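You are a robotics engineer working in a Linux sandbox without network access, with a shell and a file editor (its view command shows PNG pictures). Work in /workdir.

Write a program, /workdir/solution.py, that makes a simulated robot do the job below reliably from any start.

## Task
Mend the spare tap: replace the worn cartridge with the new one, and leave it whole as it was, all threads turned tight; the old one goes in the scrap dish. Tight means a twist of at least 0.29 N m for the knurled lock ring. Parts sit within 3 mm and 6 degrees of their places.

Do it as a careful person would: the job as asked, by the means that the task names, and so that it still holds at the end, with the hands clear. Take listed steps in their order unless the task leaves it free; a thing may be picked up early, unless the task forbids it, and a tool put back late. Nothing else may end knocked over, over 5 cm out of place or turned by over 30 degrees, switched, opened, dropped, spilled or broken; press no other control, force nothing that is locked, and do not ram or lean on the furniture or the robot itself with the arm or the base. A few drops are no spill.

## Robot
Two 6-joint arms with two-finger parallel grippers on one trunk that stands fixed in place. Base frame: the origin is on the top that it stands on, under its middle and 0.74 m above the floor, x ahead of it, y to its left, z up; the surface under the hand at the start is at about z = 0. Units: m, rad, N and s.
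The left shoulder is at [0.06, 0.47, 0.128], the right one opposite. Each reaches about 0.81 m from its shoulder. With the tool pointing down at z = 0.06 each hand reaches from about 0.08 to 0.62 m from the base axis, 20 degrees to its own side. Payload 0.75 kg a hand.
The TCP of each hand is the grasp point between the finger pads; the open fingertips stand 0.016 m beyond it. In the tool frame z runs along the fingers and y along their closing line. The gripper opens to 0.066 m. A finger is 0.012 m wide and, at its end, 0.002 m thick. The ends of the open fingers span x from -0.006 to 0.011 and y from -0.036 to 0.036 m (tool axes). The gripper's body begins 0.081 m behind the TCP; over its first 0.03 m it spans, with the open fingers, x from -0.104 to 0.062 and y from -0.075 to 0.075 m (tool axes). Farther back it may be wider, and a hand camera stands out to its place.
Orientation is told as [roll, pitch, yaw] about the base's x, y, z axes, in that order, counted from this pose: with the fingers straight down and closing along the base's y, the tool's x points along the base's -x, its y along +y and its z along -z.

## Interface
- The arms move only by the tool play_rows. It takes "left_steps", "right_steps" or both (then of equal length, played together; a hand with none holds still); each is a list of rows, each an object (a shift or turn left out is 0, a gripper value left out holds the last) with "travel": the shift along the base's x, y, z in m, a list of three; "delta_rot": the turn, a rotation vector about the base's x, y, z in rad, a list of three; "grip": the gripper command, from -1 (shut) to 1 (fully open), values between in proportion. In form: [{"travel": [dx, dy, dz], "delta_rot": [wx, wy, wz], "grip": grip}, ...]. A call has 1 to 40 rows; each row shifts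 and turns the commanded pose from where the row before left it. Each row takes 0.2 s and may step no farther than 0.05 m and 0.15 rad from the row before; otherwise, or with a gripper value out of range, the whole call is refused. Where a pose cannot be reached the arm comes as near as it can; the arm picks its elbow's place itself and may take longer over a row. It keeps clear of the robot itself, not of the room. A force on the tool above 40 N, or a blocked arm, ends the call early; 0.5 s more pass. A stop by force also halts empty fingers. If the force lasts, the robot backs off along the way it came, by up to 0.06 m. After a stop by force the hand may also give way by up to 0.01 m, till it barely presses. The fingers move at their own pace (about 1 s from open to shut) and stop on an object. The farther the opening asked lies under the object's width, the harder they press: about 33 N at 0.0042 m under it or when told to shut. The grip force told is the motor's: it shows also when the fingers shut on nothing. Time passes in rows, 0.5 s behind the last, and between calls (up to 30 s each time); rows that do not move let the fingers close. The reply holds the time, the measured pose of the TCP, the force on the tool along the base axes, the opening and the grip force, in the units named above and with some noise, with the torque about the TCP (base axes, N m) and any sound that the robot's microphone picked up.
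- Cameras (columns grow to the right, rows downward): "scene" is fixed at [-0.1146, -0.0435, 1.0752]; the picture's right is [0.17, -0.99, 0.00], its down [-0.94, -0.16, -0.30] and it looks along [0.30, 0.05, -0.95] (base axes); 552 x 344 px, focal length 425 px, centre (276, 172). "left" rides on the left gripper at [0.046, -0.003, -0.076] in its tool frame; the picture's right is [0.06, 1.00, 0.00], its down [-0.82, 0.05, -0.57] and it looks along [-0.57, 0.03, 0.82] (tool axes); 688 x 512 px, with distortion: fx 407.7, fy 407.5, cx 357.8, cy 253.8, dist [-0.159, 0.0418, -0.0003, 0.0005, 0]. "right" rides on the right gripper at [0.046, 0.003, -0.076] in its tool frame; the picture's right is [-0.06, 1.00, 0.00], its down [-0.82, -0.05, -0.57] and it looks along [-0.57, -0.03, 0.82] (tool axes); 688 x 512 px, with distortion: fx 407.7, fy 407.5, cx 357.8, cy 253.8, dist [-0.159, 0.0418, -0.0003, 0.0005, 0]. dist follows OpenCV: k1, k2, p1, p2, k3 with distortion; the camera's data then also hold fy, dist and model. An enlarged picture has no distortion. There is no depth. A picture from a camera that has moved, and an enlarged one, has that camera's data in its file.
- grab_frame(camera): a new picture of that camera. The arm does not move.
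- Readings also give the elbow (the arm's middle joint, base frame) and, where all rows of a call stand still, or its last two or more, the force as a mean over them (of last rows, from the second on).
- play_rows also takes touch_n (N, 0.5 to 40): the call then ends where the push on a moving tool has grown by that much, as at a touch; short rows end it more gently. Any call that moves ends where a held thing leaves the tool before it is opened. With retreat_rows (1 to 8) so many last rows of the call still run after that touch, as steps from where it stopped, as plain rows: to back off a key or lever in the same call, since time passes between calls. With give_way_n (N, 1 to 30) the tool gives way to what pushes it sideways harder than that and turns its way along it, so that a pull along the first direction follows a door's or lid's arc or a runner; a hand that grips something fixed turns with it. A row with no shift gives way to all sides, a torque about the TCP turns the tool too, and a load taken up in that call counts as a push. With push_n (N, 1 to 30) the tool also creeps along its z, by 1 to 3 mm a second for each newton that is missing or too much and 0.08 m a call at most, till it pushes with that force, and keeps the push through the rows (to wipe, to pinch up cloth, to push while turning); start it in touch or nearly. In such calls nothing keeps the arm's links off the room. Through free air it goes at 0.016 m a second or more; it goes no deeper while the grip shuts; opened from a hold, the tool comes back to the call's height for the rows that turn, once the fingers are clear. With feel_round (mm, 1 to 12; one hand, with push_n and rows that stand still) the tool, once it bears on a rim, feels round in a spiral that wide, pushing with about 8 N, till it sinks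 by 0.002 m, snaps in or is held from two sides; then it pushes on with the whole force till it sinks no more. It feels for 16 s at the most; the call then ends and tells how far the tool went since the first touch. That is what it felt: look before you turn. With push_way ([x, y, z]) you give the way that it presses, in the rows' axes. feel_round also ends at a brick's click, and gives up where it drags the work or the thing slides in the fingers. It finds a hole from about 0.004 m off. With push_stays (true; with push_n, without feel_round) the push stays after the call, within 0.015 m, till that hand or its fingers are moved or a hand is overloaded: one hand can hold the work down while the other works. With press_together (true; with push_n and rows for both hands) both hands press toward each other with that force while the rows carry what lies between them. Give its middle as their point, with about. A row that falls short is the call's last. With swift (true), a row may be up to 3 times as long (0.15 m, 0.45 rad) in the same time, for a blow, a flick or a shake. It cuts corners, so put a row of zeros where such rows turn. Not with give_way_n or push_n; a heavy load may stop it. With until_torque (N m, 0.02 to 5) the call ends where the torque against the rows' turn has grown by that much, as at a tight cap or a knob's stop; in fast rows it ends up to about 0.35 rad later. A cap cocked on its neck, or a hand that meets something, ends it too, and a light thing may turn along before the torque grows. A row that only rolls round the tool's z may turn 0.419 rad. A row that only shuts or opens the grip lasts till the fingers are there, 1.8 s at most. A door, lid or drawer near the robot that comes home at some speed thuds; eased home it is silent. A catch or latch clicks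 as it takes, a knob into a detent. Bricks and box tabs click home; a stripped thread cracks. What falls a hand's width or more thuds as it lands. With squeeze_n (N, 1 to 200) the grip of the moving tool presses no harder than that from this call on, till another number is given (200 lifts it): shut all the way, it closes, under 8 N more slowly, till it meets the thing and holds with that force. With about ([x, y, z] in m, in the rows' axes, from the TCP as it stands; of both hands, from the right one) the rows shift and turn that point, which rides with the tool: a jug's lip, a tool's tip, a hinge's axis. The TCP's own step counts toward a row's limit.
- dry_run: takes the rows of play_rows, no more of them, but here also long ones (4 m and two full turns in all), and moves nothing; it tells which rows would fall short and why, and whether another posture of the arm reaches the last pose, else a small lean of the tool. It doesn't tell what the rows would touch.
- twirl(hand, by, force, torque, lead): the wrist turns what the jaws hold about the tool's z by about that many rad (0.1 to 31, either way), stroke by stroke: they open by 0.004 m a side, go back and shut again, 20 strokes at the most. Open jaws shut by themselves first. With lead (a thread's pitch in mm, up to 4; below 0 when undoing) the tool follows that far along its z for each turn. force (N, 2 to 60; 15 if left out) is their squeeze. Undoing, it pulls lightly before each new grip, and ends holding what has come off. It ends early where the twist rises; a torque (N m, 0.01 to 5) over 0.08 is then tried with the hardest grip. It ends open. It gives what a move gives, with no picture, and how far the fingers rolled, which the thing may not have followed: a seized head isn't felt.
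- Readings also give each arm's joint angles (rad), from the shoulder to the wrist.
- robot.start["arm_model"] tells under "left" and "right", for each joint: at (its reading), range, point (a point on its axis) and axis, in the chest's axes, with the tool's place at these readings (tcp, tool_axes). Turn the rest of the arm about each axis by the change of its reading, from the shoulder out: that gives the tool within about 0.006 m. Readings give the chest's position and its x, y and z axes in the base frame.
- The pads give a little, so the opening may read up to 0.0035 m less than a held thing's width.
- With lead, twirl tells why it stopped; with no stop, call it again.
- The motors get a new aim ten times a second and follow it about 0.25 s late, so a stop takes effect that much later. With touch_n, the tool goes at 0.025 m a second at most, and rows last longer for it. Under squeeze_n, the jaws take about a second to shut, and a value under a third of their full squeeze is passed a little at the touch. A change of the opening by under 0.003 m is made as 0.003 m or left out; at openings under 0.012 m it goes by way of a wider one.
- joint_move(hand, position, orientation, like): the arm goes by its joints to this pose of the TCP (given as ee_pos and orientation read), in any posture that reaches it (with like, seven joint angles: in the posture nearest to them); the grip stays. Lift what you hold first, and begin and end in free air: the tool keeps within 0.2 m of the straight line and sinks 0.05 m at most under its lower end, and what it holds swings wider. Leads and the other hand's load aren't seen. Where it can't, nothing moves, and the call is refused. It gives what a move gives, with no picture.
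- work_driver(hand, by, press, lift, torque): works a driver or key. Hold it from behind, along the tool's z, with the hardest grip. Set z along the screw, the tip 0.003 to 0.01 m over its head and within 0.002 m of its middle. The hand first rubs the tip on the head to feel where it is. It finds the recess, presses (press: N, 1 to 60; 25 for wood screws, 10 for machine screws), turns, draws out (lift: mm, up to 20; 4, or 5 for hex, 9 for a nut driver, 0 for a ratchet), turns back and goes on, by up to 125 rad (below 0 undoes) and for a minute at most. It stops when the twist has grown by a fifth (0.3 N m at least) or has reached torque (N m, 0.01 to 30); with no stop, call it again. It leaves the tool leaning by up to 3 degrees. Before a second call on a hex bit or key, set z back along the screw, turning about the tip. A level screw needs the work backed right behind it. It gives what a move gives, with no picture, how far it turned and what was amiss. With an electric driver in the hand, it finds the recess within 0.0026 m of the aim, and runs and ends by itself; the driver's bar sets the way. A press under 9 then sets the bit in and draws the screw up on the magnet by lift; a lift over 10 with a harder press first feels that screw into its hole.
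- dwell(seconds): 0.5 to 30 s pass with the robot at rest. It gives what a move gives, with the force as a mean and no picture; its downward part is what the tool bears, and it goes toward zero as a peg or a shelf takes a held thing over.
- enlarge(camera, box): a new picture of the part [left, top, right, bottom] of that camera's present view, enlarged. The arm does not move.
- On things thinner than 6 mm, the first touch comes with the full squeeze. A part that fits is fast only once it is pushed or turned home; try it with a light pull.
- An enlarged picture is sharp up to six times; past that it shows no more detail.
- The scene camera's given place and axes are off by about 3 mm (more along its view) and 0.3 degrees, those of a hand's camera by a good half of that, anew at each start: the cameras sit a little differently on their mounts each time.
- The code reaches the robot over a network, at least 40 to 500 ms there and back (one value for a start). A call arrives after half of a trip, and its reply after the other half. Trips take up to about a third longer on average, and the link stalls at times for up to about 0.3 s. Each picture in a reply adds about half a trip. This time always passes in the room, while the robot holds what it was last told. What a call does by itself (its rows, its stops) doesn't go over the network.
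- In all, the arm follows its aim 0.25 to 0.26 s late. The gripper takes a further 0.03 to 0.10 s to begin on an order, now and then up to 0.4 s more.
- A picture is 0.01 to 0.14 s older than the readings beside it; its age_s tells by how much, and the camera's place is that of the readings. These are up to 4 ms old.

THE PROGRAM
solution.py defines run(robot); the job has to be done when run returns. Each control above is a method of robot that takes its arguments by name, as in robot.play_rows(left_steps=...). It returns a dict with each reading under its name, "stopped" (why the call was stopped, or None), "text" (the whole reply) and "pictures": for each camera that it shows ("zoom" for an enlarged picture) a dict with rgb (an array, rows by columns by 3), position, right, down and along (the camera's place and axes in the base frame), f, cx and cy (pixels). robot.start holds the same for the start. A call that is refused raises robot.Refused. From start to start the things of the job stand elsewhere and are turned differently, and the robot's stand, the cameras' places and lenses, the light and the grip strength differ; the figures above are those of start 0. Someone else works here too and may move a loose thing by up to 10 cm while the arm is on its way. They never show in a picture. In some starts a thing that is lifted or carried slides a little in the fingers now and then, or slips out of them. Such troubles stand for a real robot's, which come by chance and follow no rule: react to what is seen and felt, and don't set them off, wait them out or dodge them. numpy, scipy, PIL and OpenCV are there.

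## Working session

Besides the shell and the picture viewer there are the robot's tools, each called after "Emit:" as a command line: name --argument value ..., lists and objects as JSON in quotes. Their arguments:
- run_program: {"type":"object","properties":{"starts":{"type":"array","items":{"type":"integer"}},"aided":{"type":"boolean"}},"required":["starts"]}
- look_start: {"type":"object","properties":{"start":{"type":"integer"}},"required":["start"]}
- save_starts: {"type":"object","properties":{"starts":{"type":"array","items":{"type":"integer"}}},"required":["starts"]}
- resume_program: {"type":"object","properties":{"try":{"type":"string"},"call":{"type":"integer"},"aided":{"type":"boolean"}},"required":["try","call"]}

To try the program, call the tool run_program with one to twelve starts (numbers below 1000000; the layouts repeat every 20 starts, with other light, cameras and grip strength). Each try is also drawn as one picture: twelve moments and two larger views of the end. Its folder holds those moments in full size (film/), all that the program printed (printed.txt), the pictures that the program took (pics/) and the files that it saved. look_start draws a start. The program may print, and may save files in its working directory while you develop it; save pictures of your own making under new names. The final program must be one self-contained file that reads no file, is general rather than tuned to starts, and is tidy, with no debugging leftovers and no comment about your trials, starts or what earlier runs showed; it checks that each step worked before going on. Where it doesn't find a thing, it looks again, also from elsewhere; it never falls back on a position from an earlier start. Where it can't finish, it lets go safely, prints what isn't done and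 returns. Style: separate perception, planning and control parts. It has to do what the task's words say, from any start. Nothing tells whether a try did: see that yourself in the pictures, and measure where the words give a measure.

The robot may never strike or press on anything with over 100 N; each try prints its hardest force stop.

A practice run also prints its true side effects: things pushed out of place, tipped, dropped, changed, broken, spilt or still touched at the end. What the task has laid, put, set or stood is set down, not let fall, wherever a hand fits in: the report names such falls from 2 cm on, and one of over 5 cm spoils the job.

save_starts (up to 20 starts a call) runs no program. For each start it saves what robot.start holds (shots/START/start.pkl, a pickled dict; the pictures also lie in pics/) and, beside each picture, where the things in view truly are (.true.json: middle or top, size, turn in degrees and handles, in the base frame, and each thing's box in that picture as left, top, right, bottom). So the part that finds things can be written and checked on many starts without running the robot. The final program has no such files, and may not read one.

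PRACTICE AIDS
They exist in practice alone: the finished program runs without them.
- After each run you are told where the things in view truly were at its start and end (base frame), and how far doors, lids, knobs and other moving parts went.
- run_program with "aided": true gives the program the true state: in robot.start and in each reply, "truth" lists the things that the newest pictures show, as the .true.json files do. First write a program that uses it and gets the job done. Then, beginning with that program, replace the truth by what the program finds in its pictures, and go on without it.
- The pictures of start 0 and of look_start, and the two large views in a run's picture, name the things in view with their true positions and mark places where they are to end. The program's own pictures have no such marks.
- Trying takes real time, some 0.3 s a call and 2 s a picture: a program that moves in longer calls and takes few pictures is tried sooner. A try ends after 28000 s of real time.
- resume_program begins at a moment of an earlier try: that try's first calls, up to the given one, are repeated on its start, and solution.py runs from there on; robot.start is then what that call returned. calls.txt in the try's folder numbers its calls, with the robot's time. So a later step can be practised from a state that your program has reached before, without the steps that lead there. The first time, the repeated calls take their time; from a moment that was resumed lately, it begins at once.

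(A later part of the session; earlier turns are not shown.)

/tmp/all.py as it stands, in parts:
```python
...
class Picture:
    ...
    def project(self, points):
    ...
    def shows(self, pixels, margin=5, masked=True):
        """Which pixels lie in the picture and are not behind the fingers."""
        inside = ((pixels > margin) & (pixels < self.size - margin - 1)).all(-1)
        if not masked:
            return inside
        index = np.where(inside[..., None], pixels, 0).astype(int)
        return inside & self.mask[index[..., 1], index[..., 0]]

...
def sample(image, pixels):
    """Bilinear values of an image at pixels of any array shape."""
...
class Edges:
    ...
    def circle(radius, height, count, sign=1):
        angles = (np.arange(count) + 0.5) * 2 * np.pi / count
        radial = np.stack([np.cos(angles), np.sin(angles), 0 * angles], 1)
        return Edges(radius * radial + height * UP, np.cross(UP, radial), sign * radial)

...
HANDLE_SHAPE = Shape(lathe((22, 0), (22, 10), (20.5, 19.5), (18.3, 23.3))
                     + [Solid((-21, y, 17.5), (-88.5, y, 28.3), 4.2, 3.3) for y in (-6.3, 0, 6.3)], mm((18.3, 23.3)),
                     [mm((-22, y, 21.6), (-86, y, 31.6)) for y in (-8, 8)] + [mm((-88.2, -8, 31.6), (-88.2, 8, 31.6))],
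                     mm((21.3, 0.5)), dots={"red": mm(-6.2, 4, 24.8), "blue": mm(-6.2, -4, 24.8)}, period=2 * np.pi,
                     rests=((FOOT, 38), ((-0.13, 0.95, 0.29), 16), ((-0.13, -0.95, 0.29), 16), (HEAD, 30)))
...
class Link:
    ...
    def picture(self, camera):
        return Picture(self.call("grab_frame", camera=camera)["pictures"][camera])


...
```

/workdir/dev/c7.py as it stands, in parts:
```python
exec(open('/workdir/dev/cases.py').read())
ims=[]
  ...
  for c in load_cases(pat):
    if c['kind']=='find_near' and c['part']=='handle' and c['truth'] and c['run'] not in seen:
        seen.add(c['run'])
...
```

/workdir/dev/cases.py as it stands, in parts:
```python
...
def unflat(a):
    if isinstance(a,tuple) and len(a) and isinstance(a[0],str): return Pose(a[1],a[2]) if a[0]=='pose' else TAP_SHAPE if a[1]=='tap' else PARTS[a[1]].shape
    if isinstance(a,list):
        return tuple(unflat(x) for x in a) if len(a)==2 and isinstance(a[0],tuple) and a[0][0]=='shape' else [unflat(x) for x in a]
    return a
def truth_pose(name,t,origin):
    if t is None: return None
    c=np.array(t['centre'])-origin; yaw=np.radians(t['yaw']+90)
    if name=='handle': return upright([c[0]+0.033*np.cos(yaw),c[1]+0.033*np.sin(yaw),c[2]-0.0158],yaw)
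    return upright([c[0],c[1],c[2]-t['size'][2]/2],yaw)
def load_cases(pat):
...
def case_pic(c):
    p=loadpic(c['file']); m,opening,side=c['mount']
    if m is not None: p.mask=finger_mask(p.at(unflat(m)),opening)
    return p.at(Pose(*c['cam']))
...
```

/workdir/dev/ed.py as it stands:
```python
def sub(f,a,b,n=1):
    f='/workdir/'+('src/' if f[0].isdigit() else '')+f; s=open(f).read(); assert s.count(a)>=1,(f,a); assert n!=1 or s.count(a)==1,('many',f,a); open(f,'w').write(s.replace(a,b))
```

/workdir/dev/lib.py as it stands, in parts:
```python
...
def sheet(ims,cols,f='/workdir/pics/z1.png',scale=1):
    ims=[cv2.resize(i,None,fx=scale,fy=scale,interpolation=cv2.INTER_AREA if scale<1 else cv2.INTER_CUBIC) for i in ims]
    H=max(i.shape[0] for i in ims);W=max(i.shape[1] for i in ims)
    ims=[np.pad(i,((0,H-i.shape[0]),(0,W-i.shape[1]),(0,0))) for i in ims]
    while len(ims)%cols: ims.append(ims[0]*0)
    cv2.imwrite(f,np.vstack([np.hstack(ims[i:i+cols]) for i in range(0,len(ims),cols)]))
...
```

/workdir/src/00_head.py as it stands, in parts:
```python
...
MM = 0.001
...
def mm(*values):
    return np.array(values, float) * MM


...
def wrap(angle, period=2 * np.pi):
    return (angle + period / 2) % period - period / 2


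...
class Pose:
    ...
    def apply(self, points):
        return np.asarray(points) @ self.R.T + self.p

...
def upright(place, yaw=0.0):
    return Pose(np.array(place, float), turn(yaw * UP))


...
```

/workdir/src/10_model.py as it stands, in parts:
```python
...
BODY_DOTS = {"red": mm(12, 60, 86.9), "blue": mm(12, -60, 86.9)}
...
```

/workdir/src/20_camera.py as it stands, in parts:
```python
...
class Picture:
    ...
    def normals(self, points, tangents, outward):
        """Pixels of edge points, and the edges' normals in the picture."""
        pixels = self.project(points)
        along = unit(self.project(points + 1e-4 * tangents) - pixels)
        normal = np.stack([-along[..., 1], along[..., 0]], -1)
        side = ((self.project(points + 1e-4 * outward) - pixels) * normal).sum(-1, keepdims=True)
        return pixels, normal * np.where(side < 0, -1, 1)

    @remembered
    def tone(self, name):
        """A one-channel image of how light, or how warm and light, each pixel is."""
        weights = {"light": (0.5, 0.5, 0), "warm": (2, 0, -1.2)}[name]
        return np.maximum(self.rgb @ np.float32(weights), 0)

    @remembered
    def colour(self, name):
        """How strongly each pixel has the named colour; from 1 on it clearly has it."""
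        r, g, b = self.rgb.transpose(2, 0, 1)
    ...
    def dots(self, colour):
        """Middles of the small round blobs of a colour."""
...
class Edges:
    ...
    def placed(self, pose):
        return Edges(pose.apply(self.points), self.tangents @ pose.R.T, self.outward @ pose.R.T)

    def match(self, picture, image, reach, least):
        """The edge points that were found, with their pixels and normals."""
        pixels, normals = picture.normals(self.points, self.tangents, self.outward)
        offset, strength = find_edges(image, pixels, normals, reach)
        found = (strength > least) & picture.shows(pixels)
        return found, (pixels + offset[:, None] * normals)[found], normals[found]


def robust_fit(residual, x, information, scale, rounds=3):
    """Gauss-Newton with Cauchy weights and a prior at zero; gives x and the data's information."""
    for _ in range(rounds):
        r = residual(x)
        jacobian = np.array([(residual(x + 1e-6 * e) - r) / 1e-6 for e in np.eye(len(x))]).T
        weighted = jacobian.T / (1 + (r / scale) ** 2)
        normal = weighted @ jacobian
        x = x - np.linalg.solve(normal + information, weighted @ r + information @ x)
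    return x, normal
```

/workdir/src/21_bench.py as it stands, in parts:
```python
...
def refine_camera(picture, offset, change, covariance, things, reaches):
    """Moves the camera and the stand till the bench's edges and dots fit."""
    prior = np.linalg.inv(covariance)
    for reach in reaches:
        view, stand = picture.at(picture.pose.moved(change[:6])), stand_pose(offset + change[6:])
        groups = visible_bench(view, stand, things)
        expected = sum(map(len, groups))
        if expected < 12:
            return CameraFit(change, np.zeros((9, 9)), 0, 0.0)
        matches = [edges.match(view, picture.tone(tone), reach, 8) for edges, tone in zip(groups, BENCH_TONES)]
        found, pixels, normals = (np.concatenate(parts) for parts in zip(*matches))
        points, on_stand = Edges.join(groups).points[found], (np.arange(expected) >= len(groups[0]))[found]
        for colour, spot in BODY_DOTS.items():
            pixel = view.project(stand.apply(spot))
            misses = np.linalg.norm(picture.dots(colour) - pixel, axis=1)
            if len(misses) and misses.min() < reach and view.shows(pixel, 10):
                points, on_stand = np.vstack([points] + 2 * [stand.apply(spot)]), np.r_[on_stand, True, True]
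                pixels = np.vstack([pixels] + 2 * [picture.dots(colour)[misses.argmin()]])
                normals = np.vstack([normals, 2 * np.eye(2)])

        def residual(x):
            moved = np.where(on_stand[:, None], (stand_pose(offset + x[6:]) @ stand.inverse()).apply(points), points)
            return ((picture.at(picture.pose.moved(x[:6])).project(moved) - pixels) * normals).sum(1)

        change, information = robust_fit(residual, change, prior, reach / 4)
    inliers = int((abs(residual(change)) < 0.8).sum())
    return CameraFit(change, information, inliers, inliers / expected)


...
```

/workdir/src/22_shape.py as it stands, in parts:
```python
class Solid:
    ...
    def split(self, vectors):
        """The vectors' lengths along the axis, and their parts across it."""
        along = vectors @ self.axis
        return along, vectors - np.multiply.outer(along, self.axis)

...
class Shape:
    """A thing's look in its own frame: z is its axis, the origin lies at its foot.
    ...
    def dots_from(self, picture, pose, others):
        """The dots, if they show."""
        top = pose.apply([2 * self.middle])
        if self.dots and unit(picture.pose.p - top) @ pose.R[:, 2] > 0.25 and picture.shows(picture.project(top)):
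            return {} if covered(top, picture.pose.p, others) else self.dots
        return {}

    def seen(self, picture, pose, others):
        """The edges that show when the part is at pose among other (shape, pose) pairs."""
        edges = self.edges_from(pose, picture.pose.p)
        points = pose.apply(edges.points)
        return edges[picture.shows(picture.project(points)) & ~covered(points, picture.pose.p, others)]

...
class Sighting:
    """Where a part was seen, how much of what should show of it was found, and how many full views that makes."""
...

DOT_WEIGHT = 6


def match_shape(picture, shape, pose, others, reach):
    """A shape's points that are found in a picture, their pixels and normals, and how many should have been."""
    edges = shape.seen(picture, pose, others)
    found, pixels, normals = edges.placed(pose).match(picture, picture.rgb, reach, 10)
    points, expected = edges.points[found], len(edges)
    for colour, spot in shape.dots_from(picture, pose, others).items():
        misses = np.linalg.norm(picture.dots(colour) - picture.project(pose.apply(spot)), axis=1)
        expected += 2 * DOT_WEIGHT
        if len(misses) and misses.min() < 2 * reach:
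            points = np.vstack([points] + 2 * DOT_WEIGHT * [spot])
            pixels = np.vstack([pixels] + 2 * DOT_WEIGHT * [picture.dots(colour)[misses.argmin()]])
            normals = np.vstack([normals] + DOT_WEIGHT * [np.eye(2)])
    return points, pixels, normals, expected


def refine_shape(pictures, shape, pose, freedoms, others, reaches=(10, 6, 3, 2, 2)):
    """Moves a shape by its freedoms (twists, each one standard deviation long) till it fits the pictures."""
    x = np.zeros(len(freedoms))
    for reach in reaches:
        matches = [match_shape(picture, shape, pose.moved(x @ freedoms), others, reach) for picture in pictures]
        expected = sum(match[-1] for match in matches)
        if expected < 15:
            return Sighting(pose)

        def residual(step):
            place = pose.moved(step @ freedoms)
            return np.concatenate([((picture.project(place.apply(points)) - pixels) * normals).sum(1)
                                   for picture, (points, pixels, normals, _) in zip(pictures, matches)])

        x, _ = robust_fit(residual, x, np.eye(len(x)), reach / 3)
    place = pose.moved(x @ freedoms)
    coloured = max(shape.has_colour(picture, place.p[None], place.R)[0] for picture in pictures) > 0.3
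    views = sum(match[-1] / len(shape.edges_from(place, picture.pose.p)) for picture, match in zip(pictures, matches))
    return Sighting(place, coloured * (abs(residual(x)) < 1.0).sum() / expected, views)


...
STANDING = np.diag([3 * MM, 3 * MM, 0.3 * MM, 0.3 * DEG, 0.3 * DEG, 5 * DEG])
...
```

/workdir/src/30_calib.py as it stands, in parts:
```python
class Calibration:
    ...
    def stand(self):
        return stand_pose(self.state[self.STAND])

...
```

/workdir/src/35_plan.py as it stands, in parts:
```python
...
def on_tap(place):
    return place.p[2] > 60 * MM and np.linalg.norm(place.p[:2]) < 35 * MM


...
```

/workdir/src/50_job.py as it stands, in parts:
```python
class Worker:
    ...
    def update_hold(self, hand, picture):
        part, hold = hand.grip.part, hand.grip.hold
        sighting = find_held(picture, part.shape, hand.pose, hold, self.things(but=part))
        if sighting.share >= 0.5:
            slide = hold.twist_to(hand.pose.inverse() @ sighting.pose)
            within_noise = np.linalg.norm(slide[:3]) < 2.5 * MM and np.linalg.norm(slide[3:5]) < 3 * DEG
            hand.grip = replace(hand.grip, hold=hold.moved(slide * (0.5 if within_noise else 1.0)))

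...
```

View /workdir/pics/z1.png

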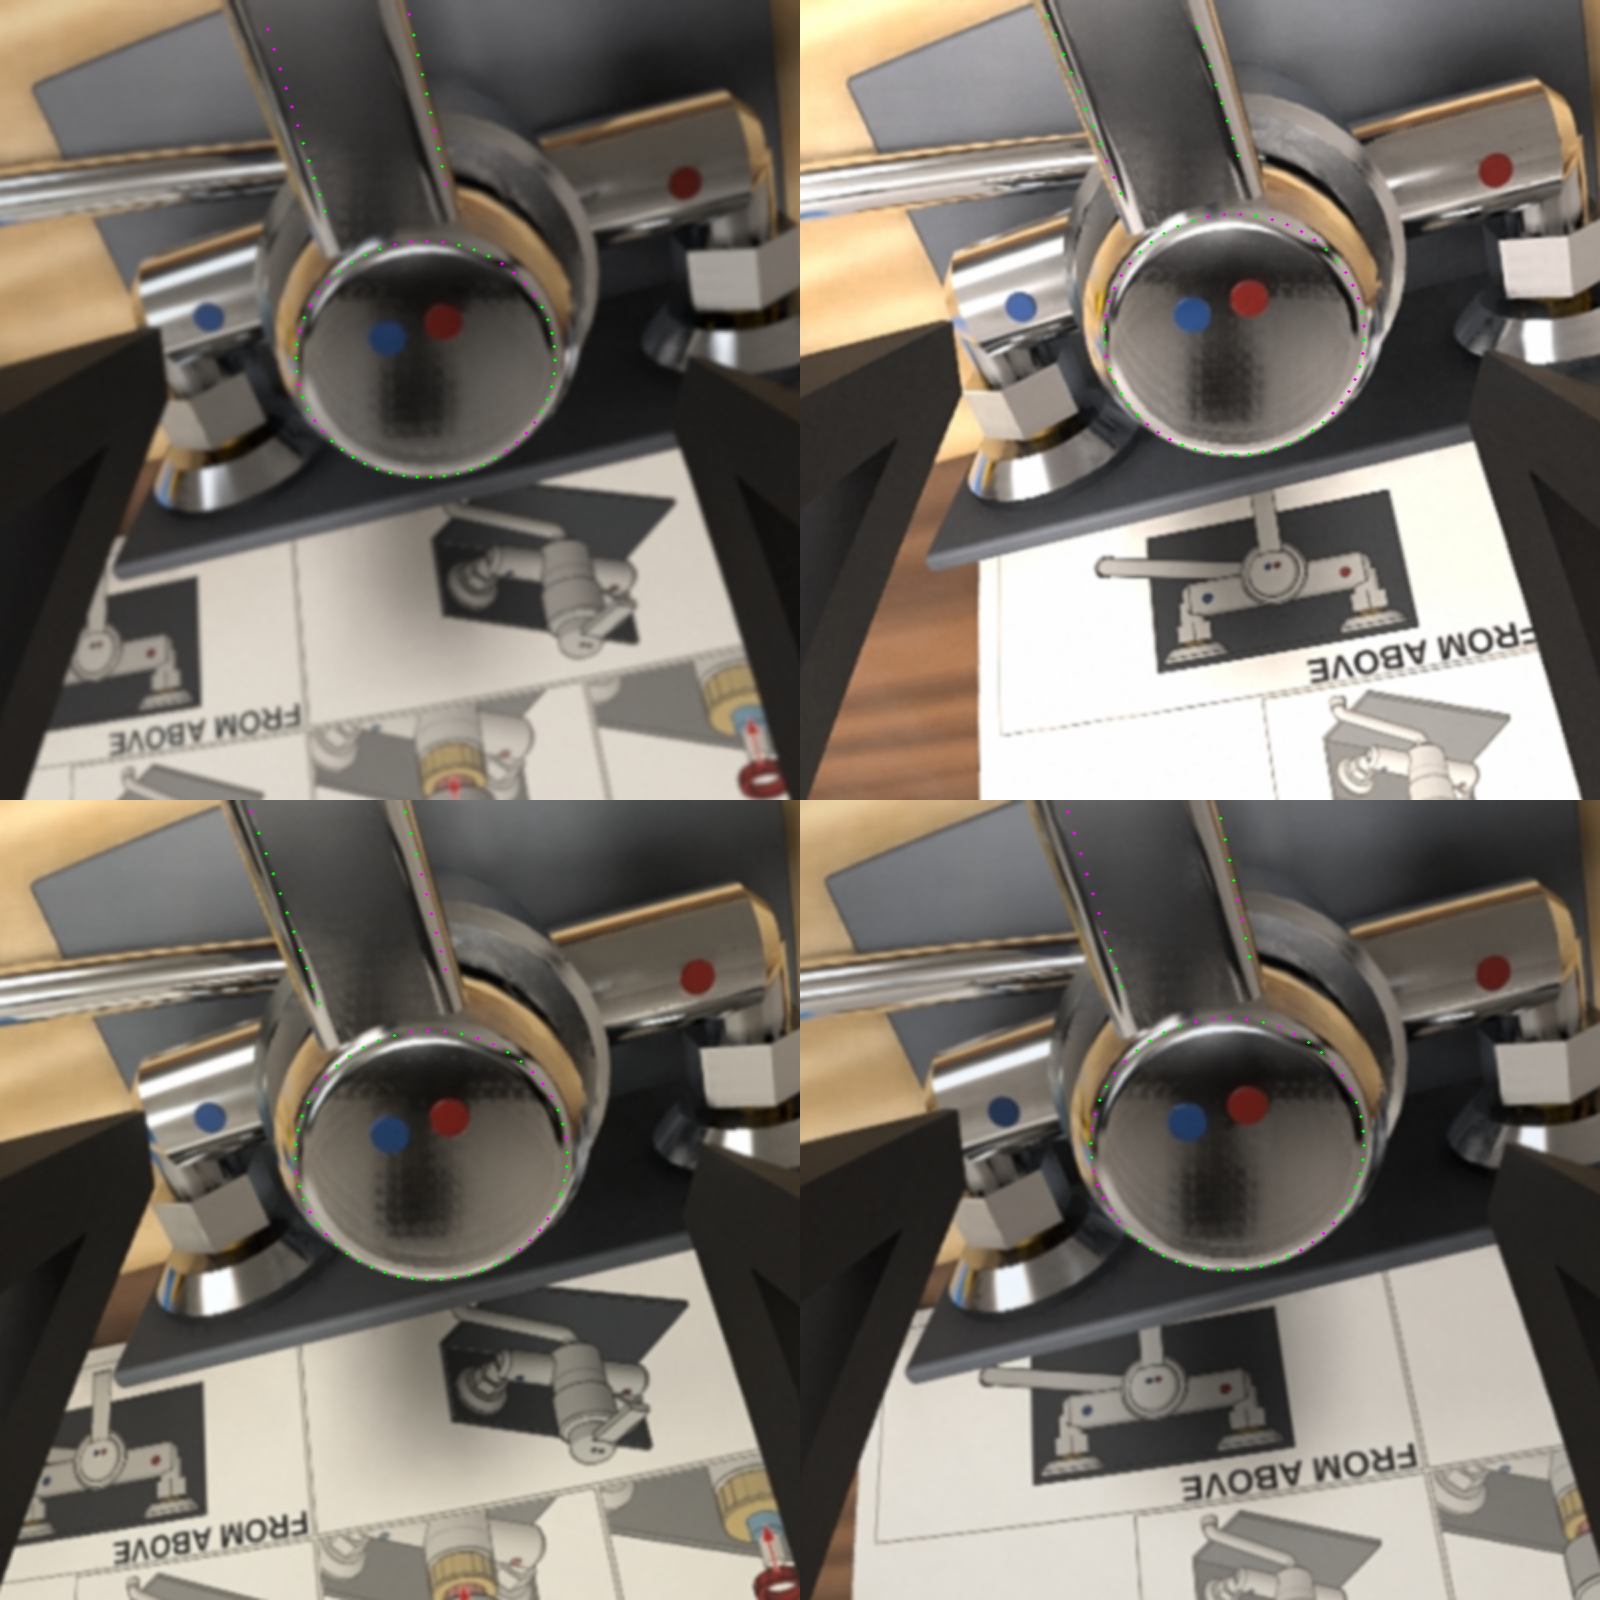

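```bash
cd /workdir; cat > dev/c8.py <<'E'
exec(open('/workdir/dev/cases.py').read())
ims=[];k=0
for pat in sys.argv[1].split(','):
  for c in load_cases(pat):
    if c['kind'] in('find_near','find_held') and c['part']=='handle' and c['truth'] and c['truth']['tilt']<2 and c['share']>0.55 and c['views']<0.95 and c['views']>0.6:
        k+=1
        if k%int(sys.argv[2]): continue
        p=case_pic(c); t=truth_pose('handle',c['truth'],c['origin']); f=unflat(c['found'])
        # place from the dots, yaw from truth
        pose=upright(f.p,t.yaw)
        xs=np.arange(20,-92,-0.25)*MM; ys=np.arange(-24,24,0.25)*MM
        X,Y=np.meshgrid(xs,ys,indexing='ij'); Z=np.where(X>-0.02,0.0245,0.0216+(-0.022-X)*10/64)
        u=p.project(pose.apply(np.stack([X,Y,Z],-1))); im=sample(p.rgb,u)*p.shows(u,0)[...,None]
        im=np.ascontiguousarray(im[...,::-1].clip(0,255).astype(np.uint8))
        for y in(-10,-8,-6,0,6,8,10):
            for r in range(170,448,40): cv2.circle(im,(int((y+24)*4),r),1,(0,255,0) if abs(y)==8 else (0,0,255),-1)
        cv2.putText(im,f"{c['run'][4:]} {c['n']} {c['kind'][5:]} {np.degrees(wrap(f.yaw-t.yaw)):.1f}",(0,12),0,0.4,(0,255,255)); ims.append(im)
print(len(ims)); sheet(ims[:24],8)
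E
OMP_NUM_THREADS=1 python3 dev/c8.py 040,039 2
```

```text
33
```

View /workdir/pics/z1.png

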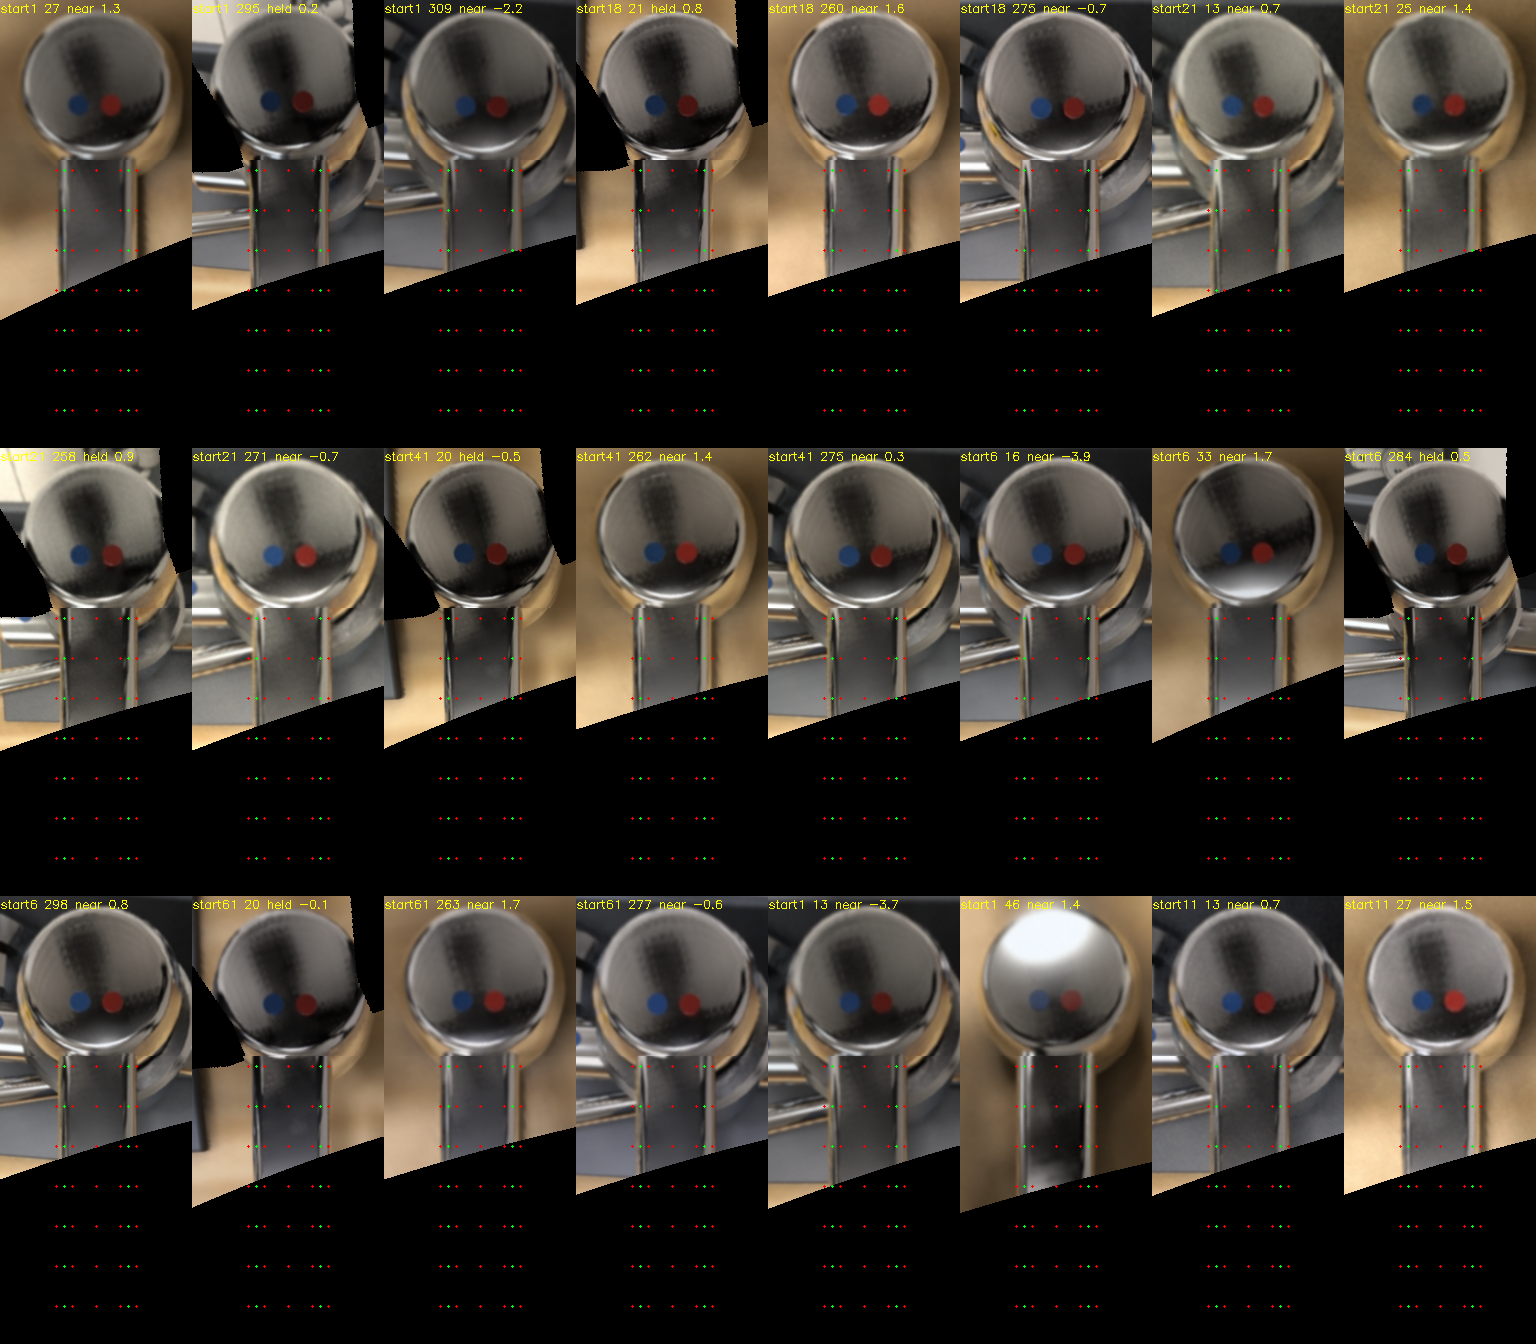

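```bash
cd /workdir; cat > dev/c9.py <<'E'
exec(open('/workdir/dev/cases.py').read())
import collections
cs=[]
for pat in sys.argv[1].split(','):
  for c in load_cases(pat):
    if c['kind'] in('find_near','find_held') and c['part']=='handle' and c['truth'] and c['truth']['tilt']<5 and c['share']>0.55 and c['views']<0.95 and c['views']>0.6:
        a=unflat(c['args'])
        if len(a)==(2 if c['kind']=='find_near' else 3): cs.append((c,case_pic(c),a))
def mk(y,dz,extra=()):
    return Shape(HANDLE_SHAPE.solids, mm((18.3, 23.3)),
        [mm((-22, s*v, 21.6+d), (-86, s*v, 31.6+d)) for s in (-1, 1) for v,d in ((y,dz),*extra)] + [mm((-88.2, -8, 31.6), (-88.2, 8, 31.6))],
        mm((21.3, 0.5)), dots=HANDLE_SHAPE.dots, period=2*np.pi)
V={'cur':(mk(8,0),6),'w20':(mk(8,0),20),'w60':(mk(8,0),60),'sil':(mk(9.7,-2),6),'sil20':(mk(9.7,-2),20),'both':(mk(9.7,-2,[(7,0)]),6),'both20':(mk(9.7,-2,[(7,0)]),20)}
for k in sys.argv[2].split(','):
    shape,DOT_WEIGHT=V[k]; res=collections.defaultdict(list)
    for c,p,a in cs:
        t=truth_pose('handle',c['truth'],c['origin'])
        s=(find_near if c['kind']=='find_near' else find_held)(p,shape,*a)
        res[c['kind'],bool(on_tap(t))].append(np.r_[(s.pose.p-t.p)*1000,np.degrees(wrap(s.pose.yaw-t.yaw)),s.share])
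    for kk,v in sorted(res.items()): v=np.array(v); print(k,kk,len(v),'yaw mean %.1f sd %.1f max %.1f'%(v[:,3].mean(),v[:,3].std(),abs(v[:,3]).max()),'pos',v[:,:3].mean(0).round(1),v[:,:3].std(0).round(1),'share %.2f min %.2f'%(v[:,4].mean(),v[:,4].min()))
E
export OMP_NUM_THREADS=1; (python3 dev/c9.py 040,039,035 cur,w20,w60 > /tmp/a.txt &  python3 dev/c9.py 040,039,035 sil,sil20,both,both20 > /tmp/b.txt; wait); cat /tmp/a.txt /tmp/b.txt
```

```text
Traceback (most recent call last):
Traceback (most recent call last):
  File "/workdir/dev/c9.py", line 6, in <module>
    if c['kind'] in('find_near','find_held') and c['part']=='handle' and c['truth'] and c['truth']['tilt']<5 and c['share']>0.55 and c['views']<0.95 and c['views']>0.6:
                                                                                                                                     ~^^^^^^^^^
KeyError: 'views'
  File "/workdir/dev/c9.py", line 6, in <module>
    if c['kind'] in('find_near','find_held') and c['part']=='handle' and c['truth'] and c['truth']['tilt']<5 and c['share']>0.55 and c['views']<0.95 and c['views']>0.6:
                                                                                                                                     ~^^^^^^^^^
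KeyError: 'views'
```

```bash
cd /workdir; sed -i "s/c\['views'\]<0.95 and c\['views'\]>0.6/0.6<c.get('views',0.8)<0.95/" dev/c9.py; export OMP_NUM_THREADS=1; (python3 dev/c9.py 040,039,035 cur,w20,w60 > /tmp/a.txt &  python3 dev/c9.py 040,039,035 sil,sil20,both,both20 > /tmp/b.txt; wait); cat /tmp/a.txt /tmp/b.txt
```

```text
cur ('find_held', False) 20 yaw mean 0.1 sd 1.2 max 4.1 pos [ 1.5 -0.6 -0.5] [1.1 0.5 1. ] share 0.65 min 0.54
cur ('find_held', True) 19 yaw mean 0.7 sd 0.3 max 1.5 pos [ 0.5  0.3 -0.1] [0.6 0.6 1. ] share 0.68 min 0.60
cur ('find_near', False) 50 yaw mean 1.4 sd 0.9 max 2.9 pos [ 0.4  0.7 -0.3] [0.5 0.7 0.2] share 0.76 min 0.60
cur ('find_near', True) 61 yaw mean -0.2 sd 1.4 max 4.2 pos [ 1.1 -0.2 -0.4] [0.6 0.7 0.6] share 0.66 min 0.60
w20 ('find_held', False) 20 yaw mean 0.3 sd 0.9 max 2.5 pos [ 1.1 -0.5 -0.2] [0.7 0.4 0.7] share 0.77 min 0.48
w20 ('find_held', True) 19 yaw mean 0.6 sd 0.3 max 1.2 pos [ 0.6  0.3 -0.2] [0.6 0.5 0.8] share 0.79 min 0.75
w20 ('find_near', False) 50 yaw mean 0.5 sd 1.4 max 2.5 pos [ 0.3  0.5 -0.1] [0.6 0.7 0.2] share 0.82 min 0.75
w20 ('find_near', True) 61 yaw mean 0.3 sd 1.3 max 2.7 pos [ 0.6 -0.  -0.3] [0.5 0.7 0.6] share 0.76 min 0.69
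w60 ('find_held', False) 20 yaw mean 0.4 sd 0.8 max 2.3 pos [ 1.  -0.5 -0. ] [0.6 0.5 0.6] share 0.88 min 0.49
w60 ('find_held', True) 19 yaw mean 0.6 sd 0.3 max 1.3 pos [ 0.7  0.2 -0.2] [0.6 0.5 0.7] share 0.90 min 0.87
w60 ('find_near', False) 50 yaw mean 0.6 sd 0.6 max 2.4 pos [ 0.4  0.5 -0.2] [0.6 0.7 0.2] share 0.90 min 0.87
w60 ('find_near', True) 61 yaw mean 0.4 sd 0.5 max 1.2 pos [ 0.6  0.  -0.3] [0.4 0.7 0.5] share 0.87 min 0.84
sil ('find_held', False) 20 yaw mean 0.3 sd 1.4 max 4.3 pos [ 1.7 -0.7 -0.7] [0.6 0.4 0.9] share 0.69 min 0.49
sil ('find_held', True) 19 yaw mean 0.5 sd 0.6 max 1.4 pos [ 1.1  0.1 -0.5] [0.6 0.5 0.9] share 0.72 min 0.63
sil ('find_near', False) 50 yaw mean 0.8 sd 1.7 max 4.5 pos [ 0.4  0.7 -0.3] [0.5 0.7 0.2] share 0.70 min 0.54
sil ('find_near', True) 61 yaw mean -1.0 sd 1.5 max 4.5 pos [ 1.1 -0.3 -0.5] [0.6 0.7 0.5] share 0.66 min 0.59
sil20 ('find_held', False) 20 yaw mean 0.3 sd 1.0 max 3.0 pos [ 1.7 -0.7 -0.4] [0.6 0.4 0.7] share 0.80 min 0.57
sil20 ('find_held', True) 19 yaw mean 0.7 sd 1.0 max 3.9 pos [ 0.9  0.1 -0.3] [0.6 0.6 0.8] share 0.82 min 0.71
sil20 ('find_near', False) 50 yaw mean 0.4 sd 1.7 max 4.2 pos [ 0.3  0.5 -0.1] [0.6 0.7 0.2] share 0.81 min 0.71
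sil20 ('find_near', True) 61 yaw mean -0.7 sd 1.2 max 2.5 pos [ 0.7 -0.2 -0.4] [0.4 0.7 0.5] share 0.76 min 0.67
both ('find_held', False) 20 yaw mean 0.3 sd 1.1 max 2.8 pos [ 1.3 -0.5 -0.5] [0.6 0.4 0.8] share 0.62 min 0.49
both ('find_held', True) 19 yaw mean 0.6 sd 0.6 max 2.0 pos [ 0.9  0.1 -0.5] [0.9 0.7 0.8] share 0.65 min 0.50
both ('find_near', False) 50 yaw mean 0.4 sd 0.9 max 2.7 pos [ 0.3  0.7 -0.2] [0.5 0.7 0.2] share 0.70 min 0.59
both ('find_near', True) 61 yaw mean 0.0 sd 0.9 max 2.5 pos [ 1.1 -0.2 -0.5] [0.6 0.7 0.5] share 0.67 min 0.57
both20 ('find_held', False) 20 yaw mean 0.4 sd 0.6 max 1.3 pos [ 1.3 -0.6 -0.3] [0.7 0.4 0.7] share 0.76 min 0.53
both20 ('find_held', True) 19 yaw mean 0.7 sd 0.5 max 2.0 pos [ 0.7  0.2 -0.3] [0.7 0.6 0.6] share 0.78 min 0.69
both20 ('find_near', False) 50 yaw mean -0.1 sd 1.0 max 3.7 pos [ 0.3  0.4 -0. ] [0.6 0.7 0.2] share 0.78 min 0.72
both20 ('find_near', True) 61 yaw mean 0.2 sd 0.9 max 2.2 pos [ 0.6 -0.1 -0.3] [0.4 0.7 0.5] share 0.74 min 0.68
```

```bash
cd /workdir; cat dev/ed.py; cat > /tmp/e.py <<'E'
exec(open('/workdir/dev/ed.py').read())
sub('20_camera.py','''def robust_fit(residual, x, information, scale, rounds=3):
    """Gauss-Newton with Cauchy weights and a prior at zero; gives x and the data's information."""
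    for _ in range(rounds):''','''def robust_fit(residual, x, information, scale, weights=1.0):
    """Gauss-Newton with Cauchy weights and a prior at zero; gives x and the data's information."""
    for _ in range(3):''')
sub('20_camera.py','weighted = jacobian.T / (1 + (r / scale) ** 2)','weighted = jacobian.T * weights / (1 + (r / scale) ** 2)')
sub('22_shape.py','''DOT_WEIGHT = 6

''','''DOT_WORTH = 6     # as evidence of a part, each coordinate of a dot counts for so many points of its edges
DOT_WEIGHT = 60   # and for so many in finding its pose, since edges on chrome may be mere reflections

''')
sub('22_shape.py','''    """A shape's points that are found in a picture, their pixels and normals, and how many should have been."""
    edges = shape.seen(picture, pose, others)
    found, pixels, normals = edges.placed(pose).match(picture, picture.rgb, reach, 10)
    points, expected = edges.points[found], len(edges)
    for colour, spot in shape.dots_from(picture, pose, others).items():
        misses = np.linalg.norm(picture.dots(colour) - picture.project(pose.apply(spot)), axis=1)
        expected += 2 * DOT_WEIGHT
        if len(misses) and misses.min() < 2 * reach:
            points = np.vstack([points] + 2 * DOT_WEIGHT * [spot])
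            pixels = np.vstack([pixels] + 2 * DOT_WEIGHT * [picture.dots(colour)[misses.argmin()]])
            normals = np.vstack([normals] + DOT_WEIGHT * [np.eye(2)])
    return points, pixels, normals, expected
''','''    """A shape's points that are found in a picture, their pixels and normals, which of them are dots,
    and the worth of all that should have been found."""
    edges = shape.seen(picture, pose, others)
    found, pixels, normals = edges.placed(pose).match(picture, picture.rgb, reach, 10)
    points, expected = edges.points[found], len(edges)
    for colour, spot in shape.dots_from(picture, pose, others).items():
        expected += 2 * DOT_WORTH
        if (dot := picture.dot_near(colour, pose.apply(spot), 2 * reach)) is not None:
            points, pixels = np.vstack([points, spot, spot]), np.vstack([pixels, dot, dot])
            normals = np.vstack([normals, np.eye(2)])
    return points, pixels, normals, np.arange(len(points)) >= found.sum(), expected
''')
sub('22_shape.py','''        expected = sum(match[-1] for match in matches)
        if expected < 15:''','''        dots, expected = np.concatenate([match[-2] for match in matches]), sum(match[-1] for match in matches)
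        if expected < 15:''')
sub('22_shape.py','for picture, (points, pixels, normals, _) in zip(pictures, matches)])','for picture, (points, pixels, normals, *_) in zip(pictures, matches)])')
sub('22_shape.py','x, _ = robust_fit(residual, x, np.eye(len(x)), reach / 3)','x, _ = robust_fit(residual, x, np.eye(len(x)), reach / 3, np.where(dots, DOT_WEIGHT, 1))')
sub('22_shape.py','return Sighting(place, coloured * (abs(residual(x)) < 1.0).sum() / expected, views)','return Sighting(place, coloured * np.where(dots, DOT_WORTH, 1) @ (abs(residual(x)) < 1.0) / expected, views)')
sub('20_camera.py','''    @remembered
    def grain(self, blur):''','''    def dot_near(self, colour, point, reach):
        """The pixel of the dot that lies within reach of where a point shows, or None."""
        misses = np.linalg.norm(self.dots(colour) - self.project(point), axis=1)
        return self.dots(colour)[misses.argmin()] if misses.min(initial=reach) < reach else None

    @remembered
    def grain(self, blur):''')
sub('21_bench.py','''        for colour, spot in BODY_DOTS.items():
            pixel = view.project(stand.apply(spot))
            misses = np.linalg.norm(picture.dots(colour) - pixel, axis=1)
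            if len(misses) and misses.min() < reach and view.shows(pixel, 10):
                points, on_stand = np.vstack([points] + 2 * [stand.apply(spot)]), np.r_[on_stand, True, True]
                pixels = np.vstack([pixels] + 2 * [picture.dots(colour)[misses.argmin()]])
                normals = np.vstack([normals, 2 * np.eye(2)])
''','''        for colour, spot in BODY_DOTS.items():
            point = stand.apply(spot)
            if (dot := view.dot_near(colour, point, reach)) is not None and view.shows(view.project(point), 10):
                points, pixels = np.vstack([points, point, point]), np.vstack([pixels, dot, dot])
                normals, on_stand = np.vstack([normals, 2 * np.eye(2)]), np.r_[on_stand, True, True]
''')
E
cp -r src src_v2; python3 /tmp/e.py; sed -i "s/^V=.*/V={'cur':(mk(8,0),1*6),'w60':(mk(8,0),60),'w120':(mk(8,0),120),'both60':(mk(9.7,-2,[(7,0)]),60)}/" dev/c9.py; export OMP_NUM_THREADS=1; (python3 dev/c9.py 040,039,035 cur,w60 > /tmp/a.txt &  python3 dev/c9.py 040,039,035 w120,both60 > /tmp/b.txt; wait); cat /tmp/a.txt /tmp/b.txt
```

```text
def sub(f,a,b,n=1):
    f='/workdir/'+('src/' if f[0].isdigit() else '')+f; s=open(f).read(); assert s.count(a)>=1,(f,a); assert n!=1 or s.count(a)==1,('many',f,a); open(f,'w').write(s.replace(a,b))
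cur ('find_held', False) 20 yaw mean 0.1 sd 1.2 max 4.1 pos [ 1.5 -0.6 -0.5] [1.1 0.5 1. ] share 0.65 min 0.54
cur ('find_held', True) 19 yaw mean 0.7 sd 0.3 max 1.5 pos [ 0.5  0.3 -0.1] [0.6 0.6 1. ] share 0.68 min 0.60
cur ('find_near', False) 50 yaw mean 1.4 sd 0.9 max 2.9 pos [ 0.4  0.7 -0.3] [0.5 0.7 0.2] share 0.76 min 0.60
cur ('find_near', True) 61 yaw mean -0.2 sd 1.4 max 4.2 pos [ 1.1 -0.2 -0.4] [0.6 0.7 0.6] share 0.66 min 0.60
w60 ('find_held', False) 20 yaw mean 0.4 sd 0.8 max 2.3 pos [ 1.  -0.5 -0. ] [0.6 0.5 0.6] share 0.64 min 0.46
w60 ('find_held', True) 19 yaw mean 0.7 sd 0.3 max 1.3 pos [ 0.7  0.2 -0.1] [0.6 0.6 0.7] share 0.65 min 0.58
w60 ('find_near', False) 50 yaw mean 0.6 sd 0.6 max 2.4 pos [ 0.4  0.5 -0.2] [0.6 0.7 0.2] share 0.68 min 0.58
w60 ('find_near', True) 61 yaw mean 0.4 sd 0.5 max 1.2 pos [ 0.6  0.  -0.3] [0.4 0.7 0.5] share 0.58 min 0.48
w120 ('find_held', False) 20 yaw mean 0.4 sd 0.7 max 2.1 pos [ 0.9 -0.5  0.1] [0.7 0.5 0.7] share 0.64 min 0.47
w120 ('find_held', True) 19 yaw mean 0.6 sd 0.3 max 1.4 pos [ 0.7  0.2 -0.2] [0.7 0.6 0.6] share 0.66 min 0.56
w120 ('find_near', False) 50 yaw mean 0.6 sd 0.5 max 2.3 pos [ 0.4  0.5 -0.2] [0.6 0.7 0.3] share 0.67 min 0.57
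w120 ('find_near', True) 61 yaw mean 0.4 sd 0.4 max 1.1 pos [ 0.6  0.  -0.3] [0.4 0.7 0.5] share 0.56 min 0.44
both60 ('find_held', False) 20 yaw mean 0.4 sd 0.5 max 1.3 pos [ 1.2 -0.6 -0. ] [0.6 0.4 0.7] share 0.66 min 0.53
both60 ('find_held', True) 19 yaw mean 0.7 sd 0.4 max 1.2 pos [ 0.9  0.1 -0.2] [0.6 0.6 0.6] share 0.67 min 0.57
both60 ('find_near', False) 50 yaw mean -0.1 sd 0.8 max 1.6 pos [ 0.3  0.4 -0.1] [0.6 0.7 0.2] share 0.67 min 0.58
both60 ('find_near', True) 61 yaw mean 0.4 sd 0.7 max 1.5 pos [ 0.6 -0.  -0.3] [0.4 0.7 0.5] share 0.60 min 0.49
```

```bash
cd /workdir; cat > dev/c10.py <<'E'
exec(open('/workdir/dev/cases.py').read())
import collections
cs=[]
for pat in '040,039,035'.split(','):
  for c in load_cases(pat):
    if c['kind'] in('find_near',) and c['part']=='handle' and c['truth'] and c['truth']['tilt']<5 and c['share']>0.55:
        a=unflat(c['args'])
        if len(a)==2: cs.append((c,case_pic(c),a))
cs=cs[int(sys.argv[1])::2]
def mk(r=18.3,z=23.3,y=8,dz=0,dx=-6.2,dy=4,dh=24.8,y2=None,r2=None):
    return Shape(HANDLE_SHAPE.solids, mm((r,z),*([r2] if r2 else [])),
        [mm((-22, s*v, 21.6+d), (-86, s*v, 31.6+d)) for s in (-1, 1) for v,d in ((y,dz),*([y2] if y2 else []))] + [mm((-88.2, -8, 31.6), (-88.2, 8, 31.6))],
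        mm((21.3, 0.5)), dots={"red": mm(dx,dy,dh), "blue": mm(dx,-dy,dh)}, period=2*np.pi)
def ev(**k):
    shape=mk(**k); res=collections.defaultdict(list)
    for c,p,a in cs:
        t=truth_pose('handle',c['truth'],c['origin'])
        s=refine_shape([p],shape,upright(unflat(c['found']).p,t.yaw),STANDING,a[1],(6,3,2,2))
        res['far' if c.get('views',0.8)>0.95 or c.get('views',0.8)<0.6 else 'tap' if on_tap(t) else 'rest'].append(np.r_[(s.pose.p-t.p)*1000,np.degrees(wrap(s.pose.yaw-t.yaw)),s.share])
    print(k,*[f"| {kk} y{v[:,3].mean():.1f}±{v[:,3].std():.1f} sh {v[:,4].mean():.2f} {v[:,4].min():.2f}" for kk,v in sorted((kk,np.array(v)) for kk,v in res.items())],flush=True)
for k in eval(sys.argv[2]): ev(**k)
E
export OMP_NUM_THREADS=1; (python3 dev/c10.py 0 "[{}]+[dict(r=v) for v in(17.7,18,18.6,18.9)]+[dict(z=v) for v in (22.3,22.8,23.8,24.3)]+[dict(dx=v) for v in (-6.6,-6.4,-6,-5.8)]" > /tmp/a.txt &  python3 dev/c10.py 0 "[dict(y=v) for v in(7,7.4,7.7,8.3,8.6,9)]+[dict(dy=v) for v in (3.9,4.1)]+[dict(dz=v) for v in (-2,-1,1)]" > /tmp/b.txt; wait); cat /tmp/a.txt /tmp/b.txt
```

```text
{} | far y-0.1±0.7 sh 0.78 0.58 | rest y0.5±0.4 sh 0.65 0.57 | tap y0.4±0.4 sh 0.57 0.46
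{'r': 17.7} | far y-0.2±0.8 sh 0.72 0.38 | rest y0.3±0.3 sh 0.58 0.46 | tap y0.4±0.4 sh 0.59 0.51
{'r': 18} | far y-0.1±0.8 sh 0.77 0.50 | rest y0.5±0.4 sh 0.62 0.45 | tap y0.3±0.4 sh 0.56 0.44
{'r': 18.6} | far y-0.1±0.7 sh 0.76 0.58 | rest y0.4±0.4 sh 0.77 0.67 | tap y0.5±0.3 sh 0.74 0.51
{'r': 18.9} | far y-0.0±0.7 sh 0.75 0.58 | rest y0.3±0.3 sh 0.78 0.67 | tap y0.5±0.3 sh 0.80 0.74
{'z': 22.3} | far y-0.0±0.3 sh 0.62 0.00 | rest y0.5±0.4 sh 0.62 0.52 | tap y0.4±0.3 sh 0.60 0.49
{'z': 22.8} | far y-0.2±0.8 sh 0.73 0.49 | rest y0.6±0.4 sh 0.60 0.50 | tap y0.4±0.4 sh 0.51 0.40
{'z': 23.8} | far y-0.0±0.7 sh 0.80 0.58 | rest y0.5±0.4 sh 0.67 0.59 | tap y0.5±0.3 sh 0.67 0.52
{'z': 24.3} | far y0.0±0.7 sh 0.76 0.56 | rest y0.5±0.4 sh 0.64 0.57 | tap y0.5±0.3 sh 0.72 0.63
{'dx': -6.6} | far y-0.2±0.8 sh 0.78 0.58 | rest y0.5±0.4 sh 0.67 0.58 | tap y0.4±0.3 sh 0.69 0.56
{'dx': -6.4} | far y-0.1±0.8 sh 0.78 0.58 | rest y0.5±0.4 sh 0.69 0.61 | tap y0.4±0.4 sh 0.65 0.52
{'dx': -6} | far y-0.1±0.7 sh 0.77 0.58 | rest y0.5±0.4 sh 0.63 0.49 | tap y0.4±0.4 sh 0.55 0.40
{'dx': -5.8} | far y-0.0±0.7 sh 0.74 0.57 | rest y0.5±0.4 sh 0.63 0.53 | tap y0.4±0.3 sh 0.60 0.46
{'y': 7} | far y0.3±0.9 sh 0.77 0.58 | rest y0.5±0.3 sh 0.67 0.52 | tap y0.4±0.3 sh 0.56 0.41
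{'y': 7.4} | far y0.2±0.9 sh 0.79 0.58 | rest y-0.1±0.3 sh 0.69 0.59 | tap y-0.1±0.2 sh 0.59 0.46
{'y': 7.7} | far y-0.1±0.9 sh 0.75 0.58 | rest y0.4±0.3 sh 0.68 0.58 | tap y0.2±0.3 sh 0.59 0.46
{'y': 8.3} | far y-0.1±0.7 sh 0.81 0.58 | rest y0.5±0.8 sh 0.65 0.59 | tap y0.2±0.4 sh 0.53 0.39
{'y': 8.6} | far y-0.1±0.8 sh 0.79 0.57 | rest y0.5±0.8 sh 0.66 0.58 | tap y-0.0±0.5 sh 0.53 0.42
{'y': 9} | far y-0.2±0.7 sh 0.78 0.46 | rest y0.2±0.4 sh 0.67 0.54 | tap y-0.2±0.4 sh 0.58 0.44
{'dy': 3.9} | far y-0.0±0.8 sh 0.78 0.58 | rest y0.5±0.4 sh 0.67 0.60 | tap y0.4±0.4 sh 0.61 0.49
{'dy': 4.1} | far y-0.1±0.7 sh 0.78 0.58 | rest y0.6±0.4 sh 0.66 0.59 | tap y0.4±0.3 sh 0.55 0.46
{'dz': -2} | far y-0.0±0.4 sh 0.65 0.00 | rest y0.5±0.5 sh 0.65 0.57 | tap y0.2±0.4 sh 0.55 0.43
{'dz': -1} | far y0.4±0.9 sh 0.75 0.58 | rest y0.6±0.4 sh 0.66 0.56 | tap y0.5±0.4 sh 0.57 0.42
{'dz': 1} | far y-0.4±0.8 sh 0.74 0.33 | rest y0.5±0.4 sh 0.64 0.57 | tap y0.4±0.3 sh 0.58 0.46
```

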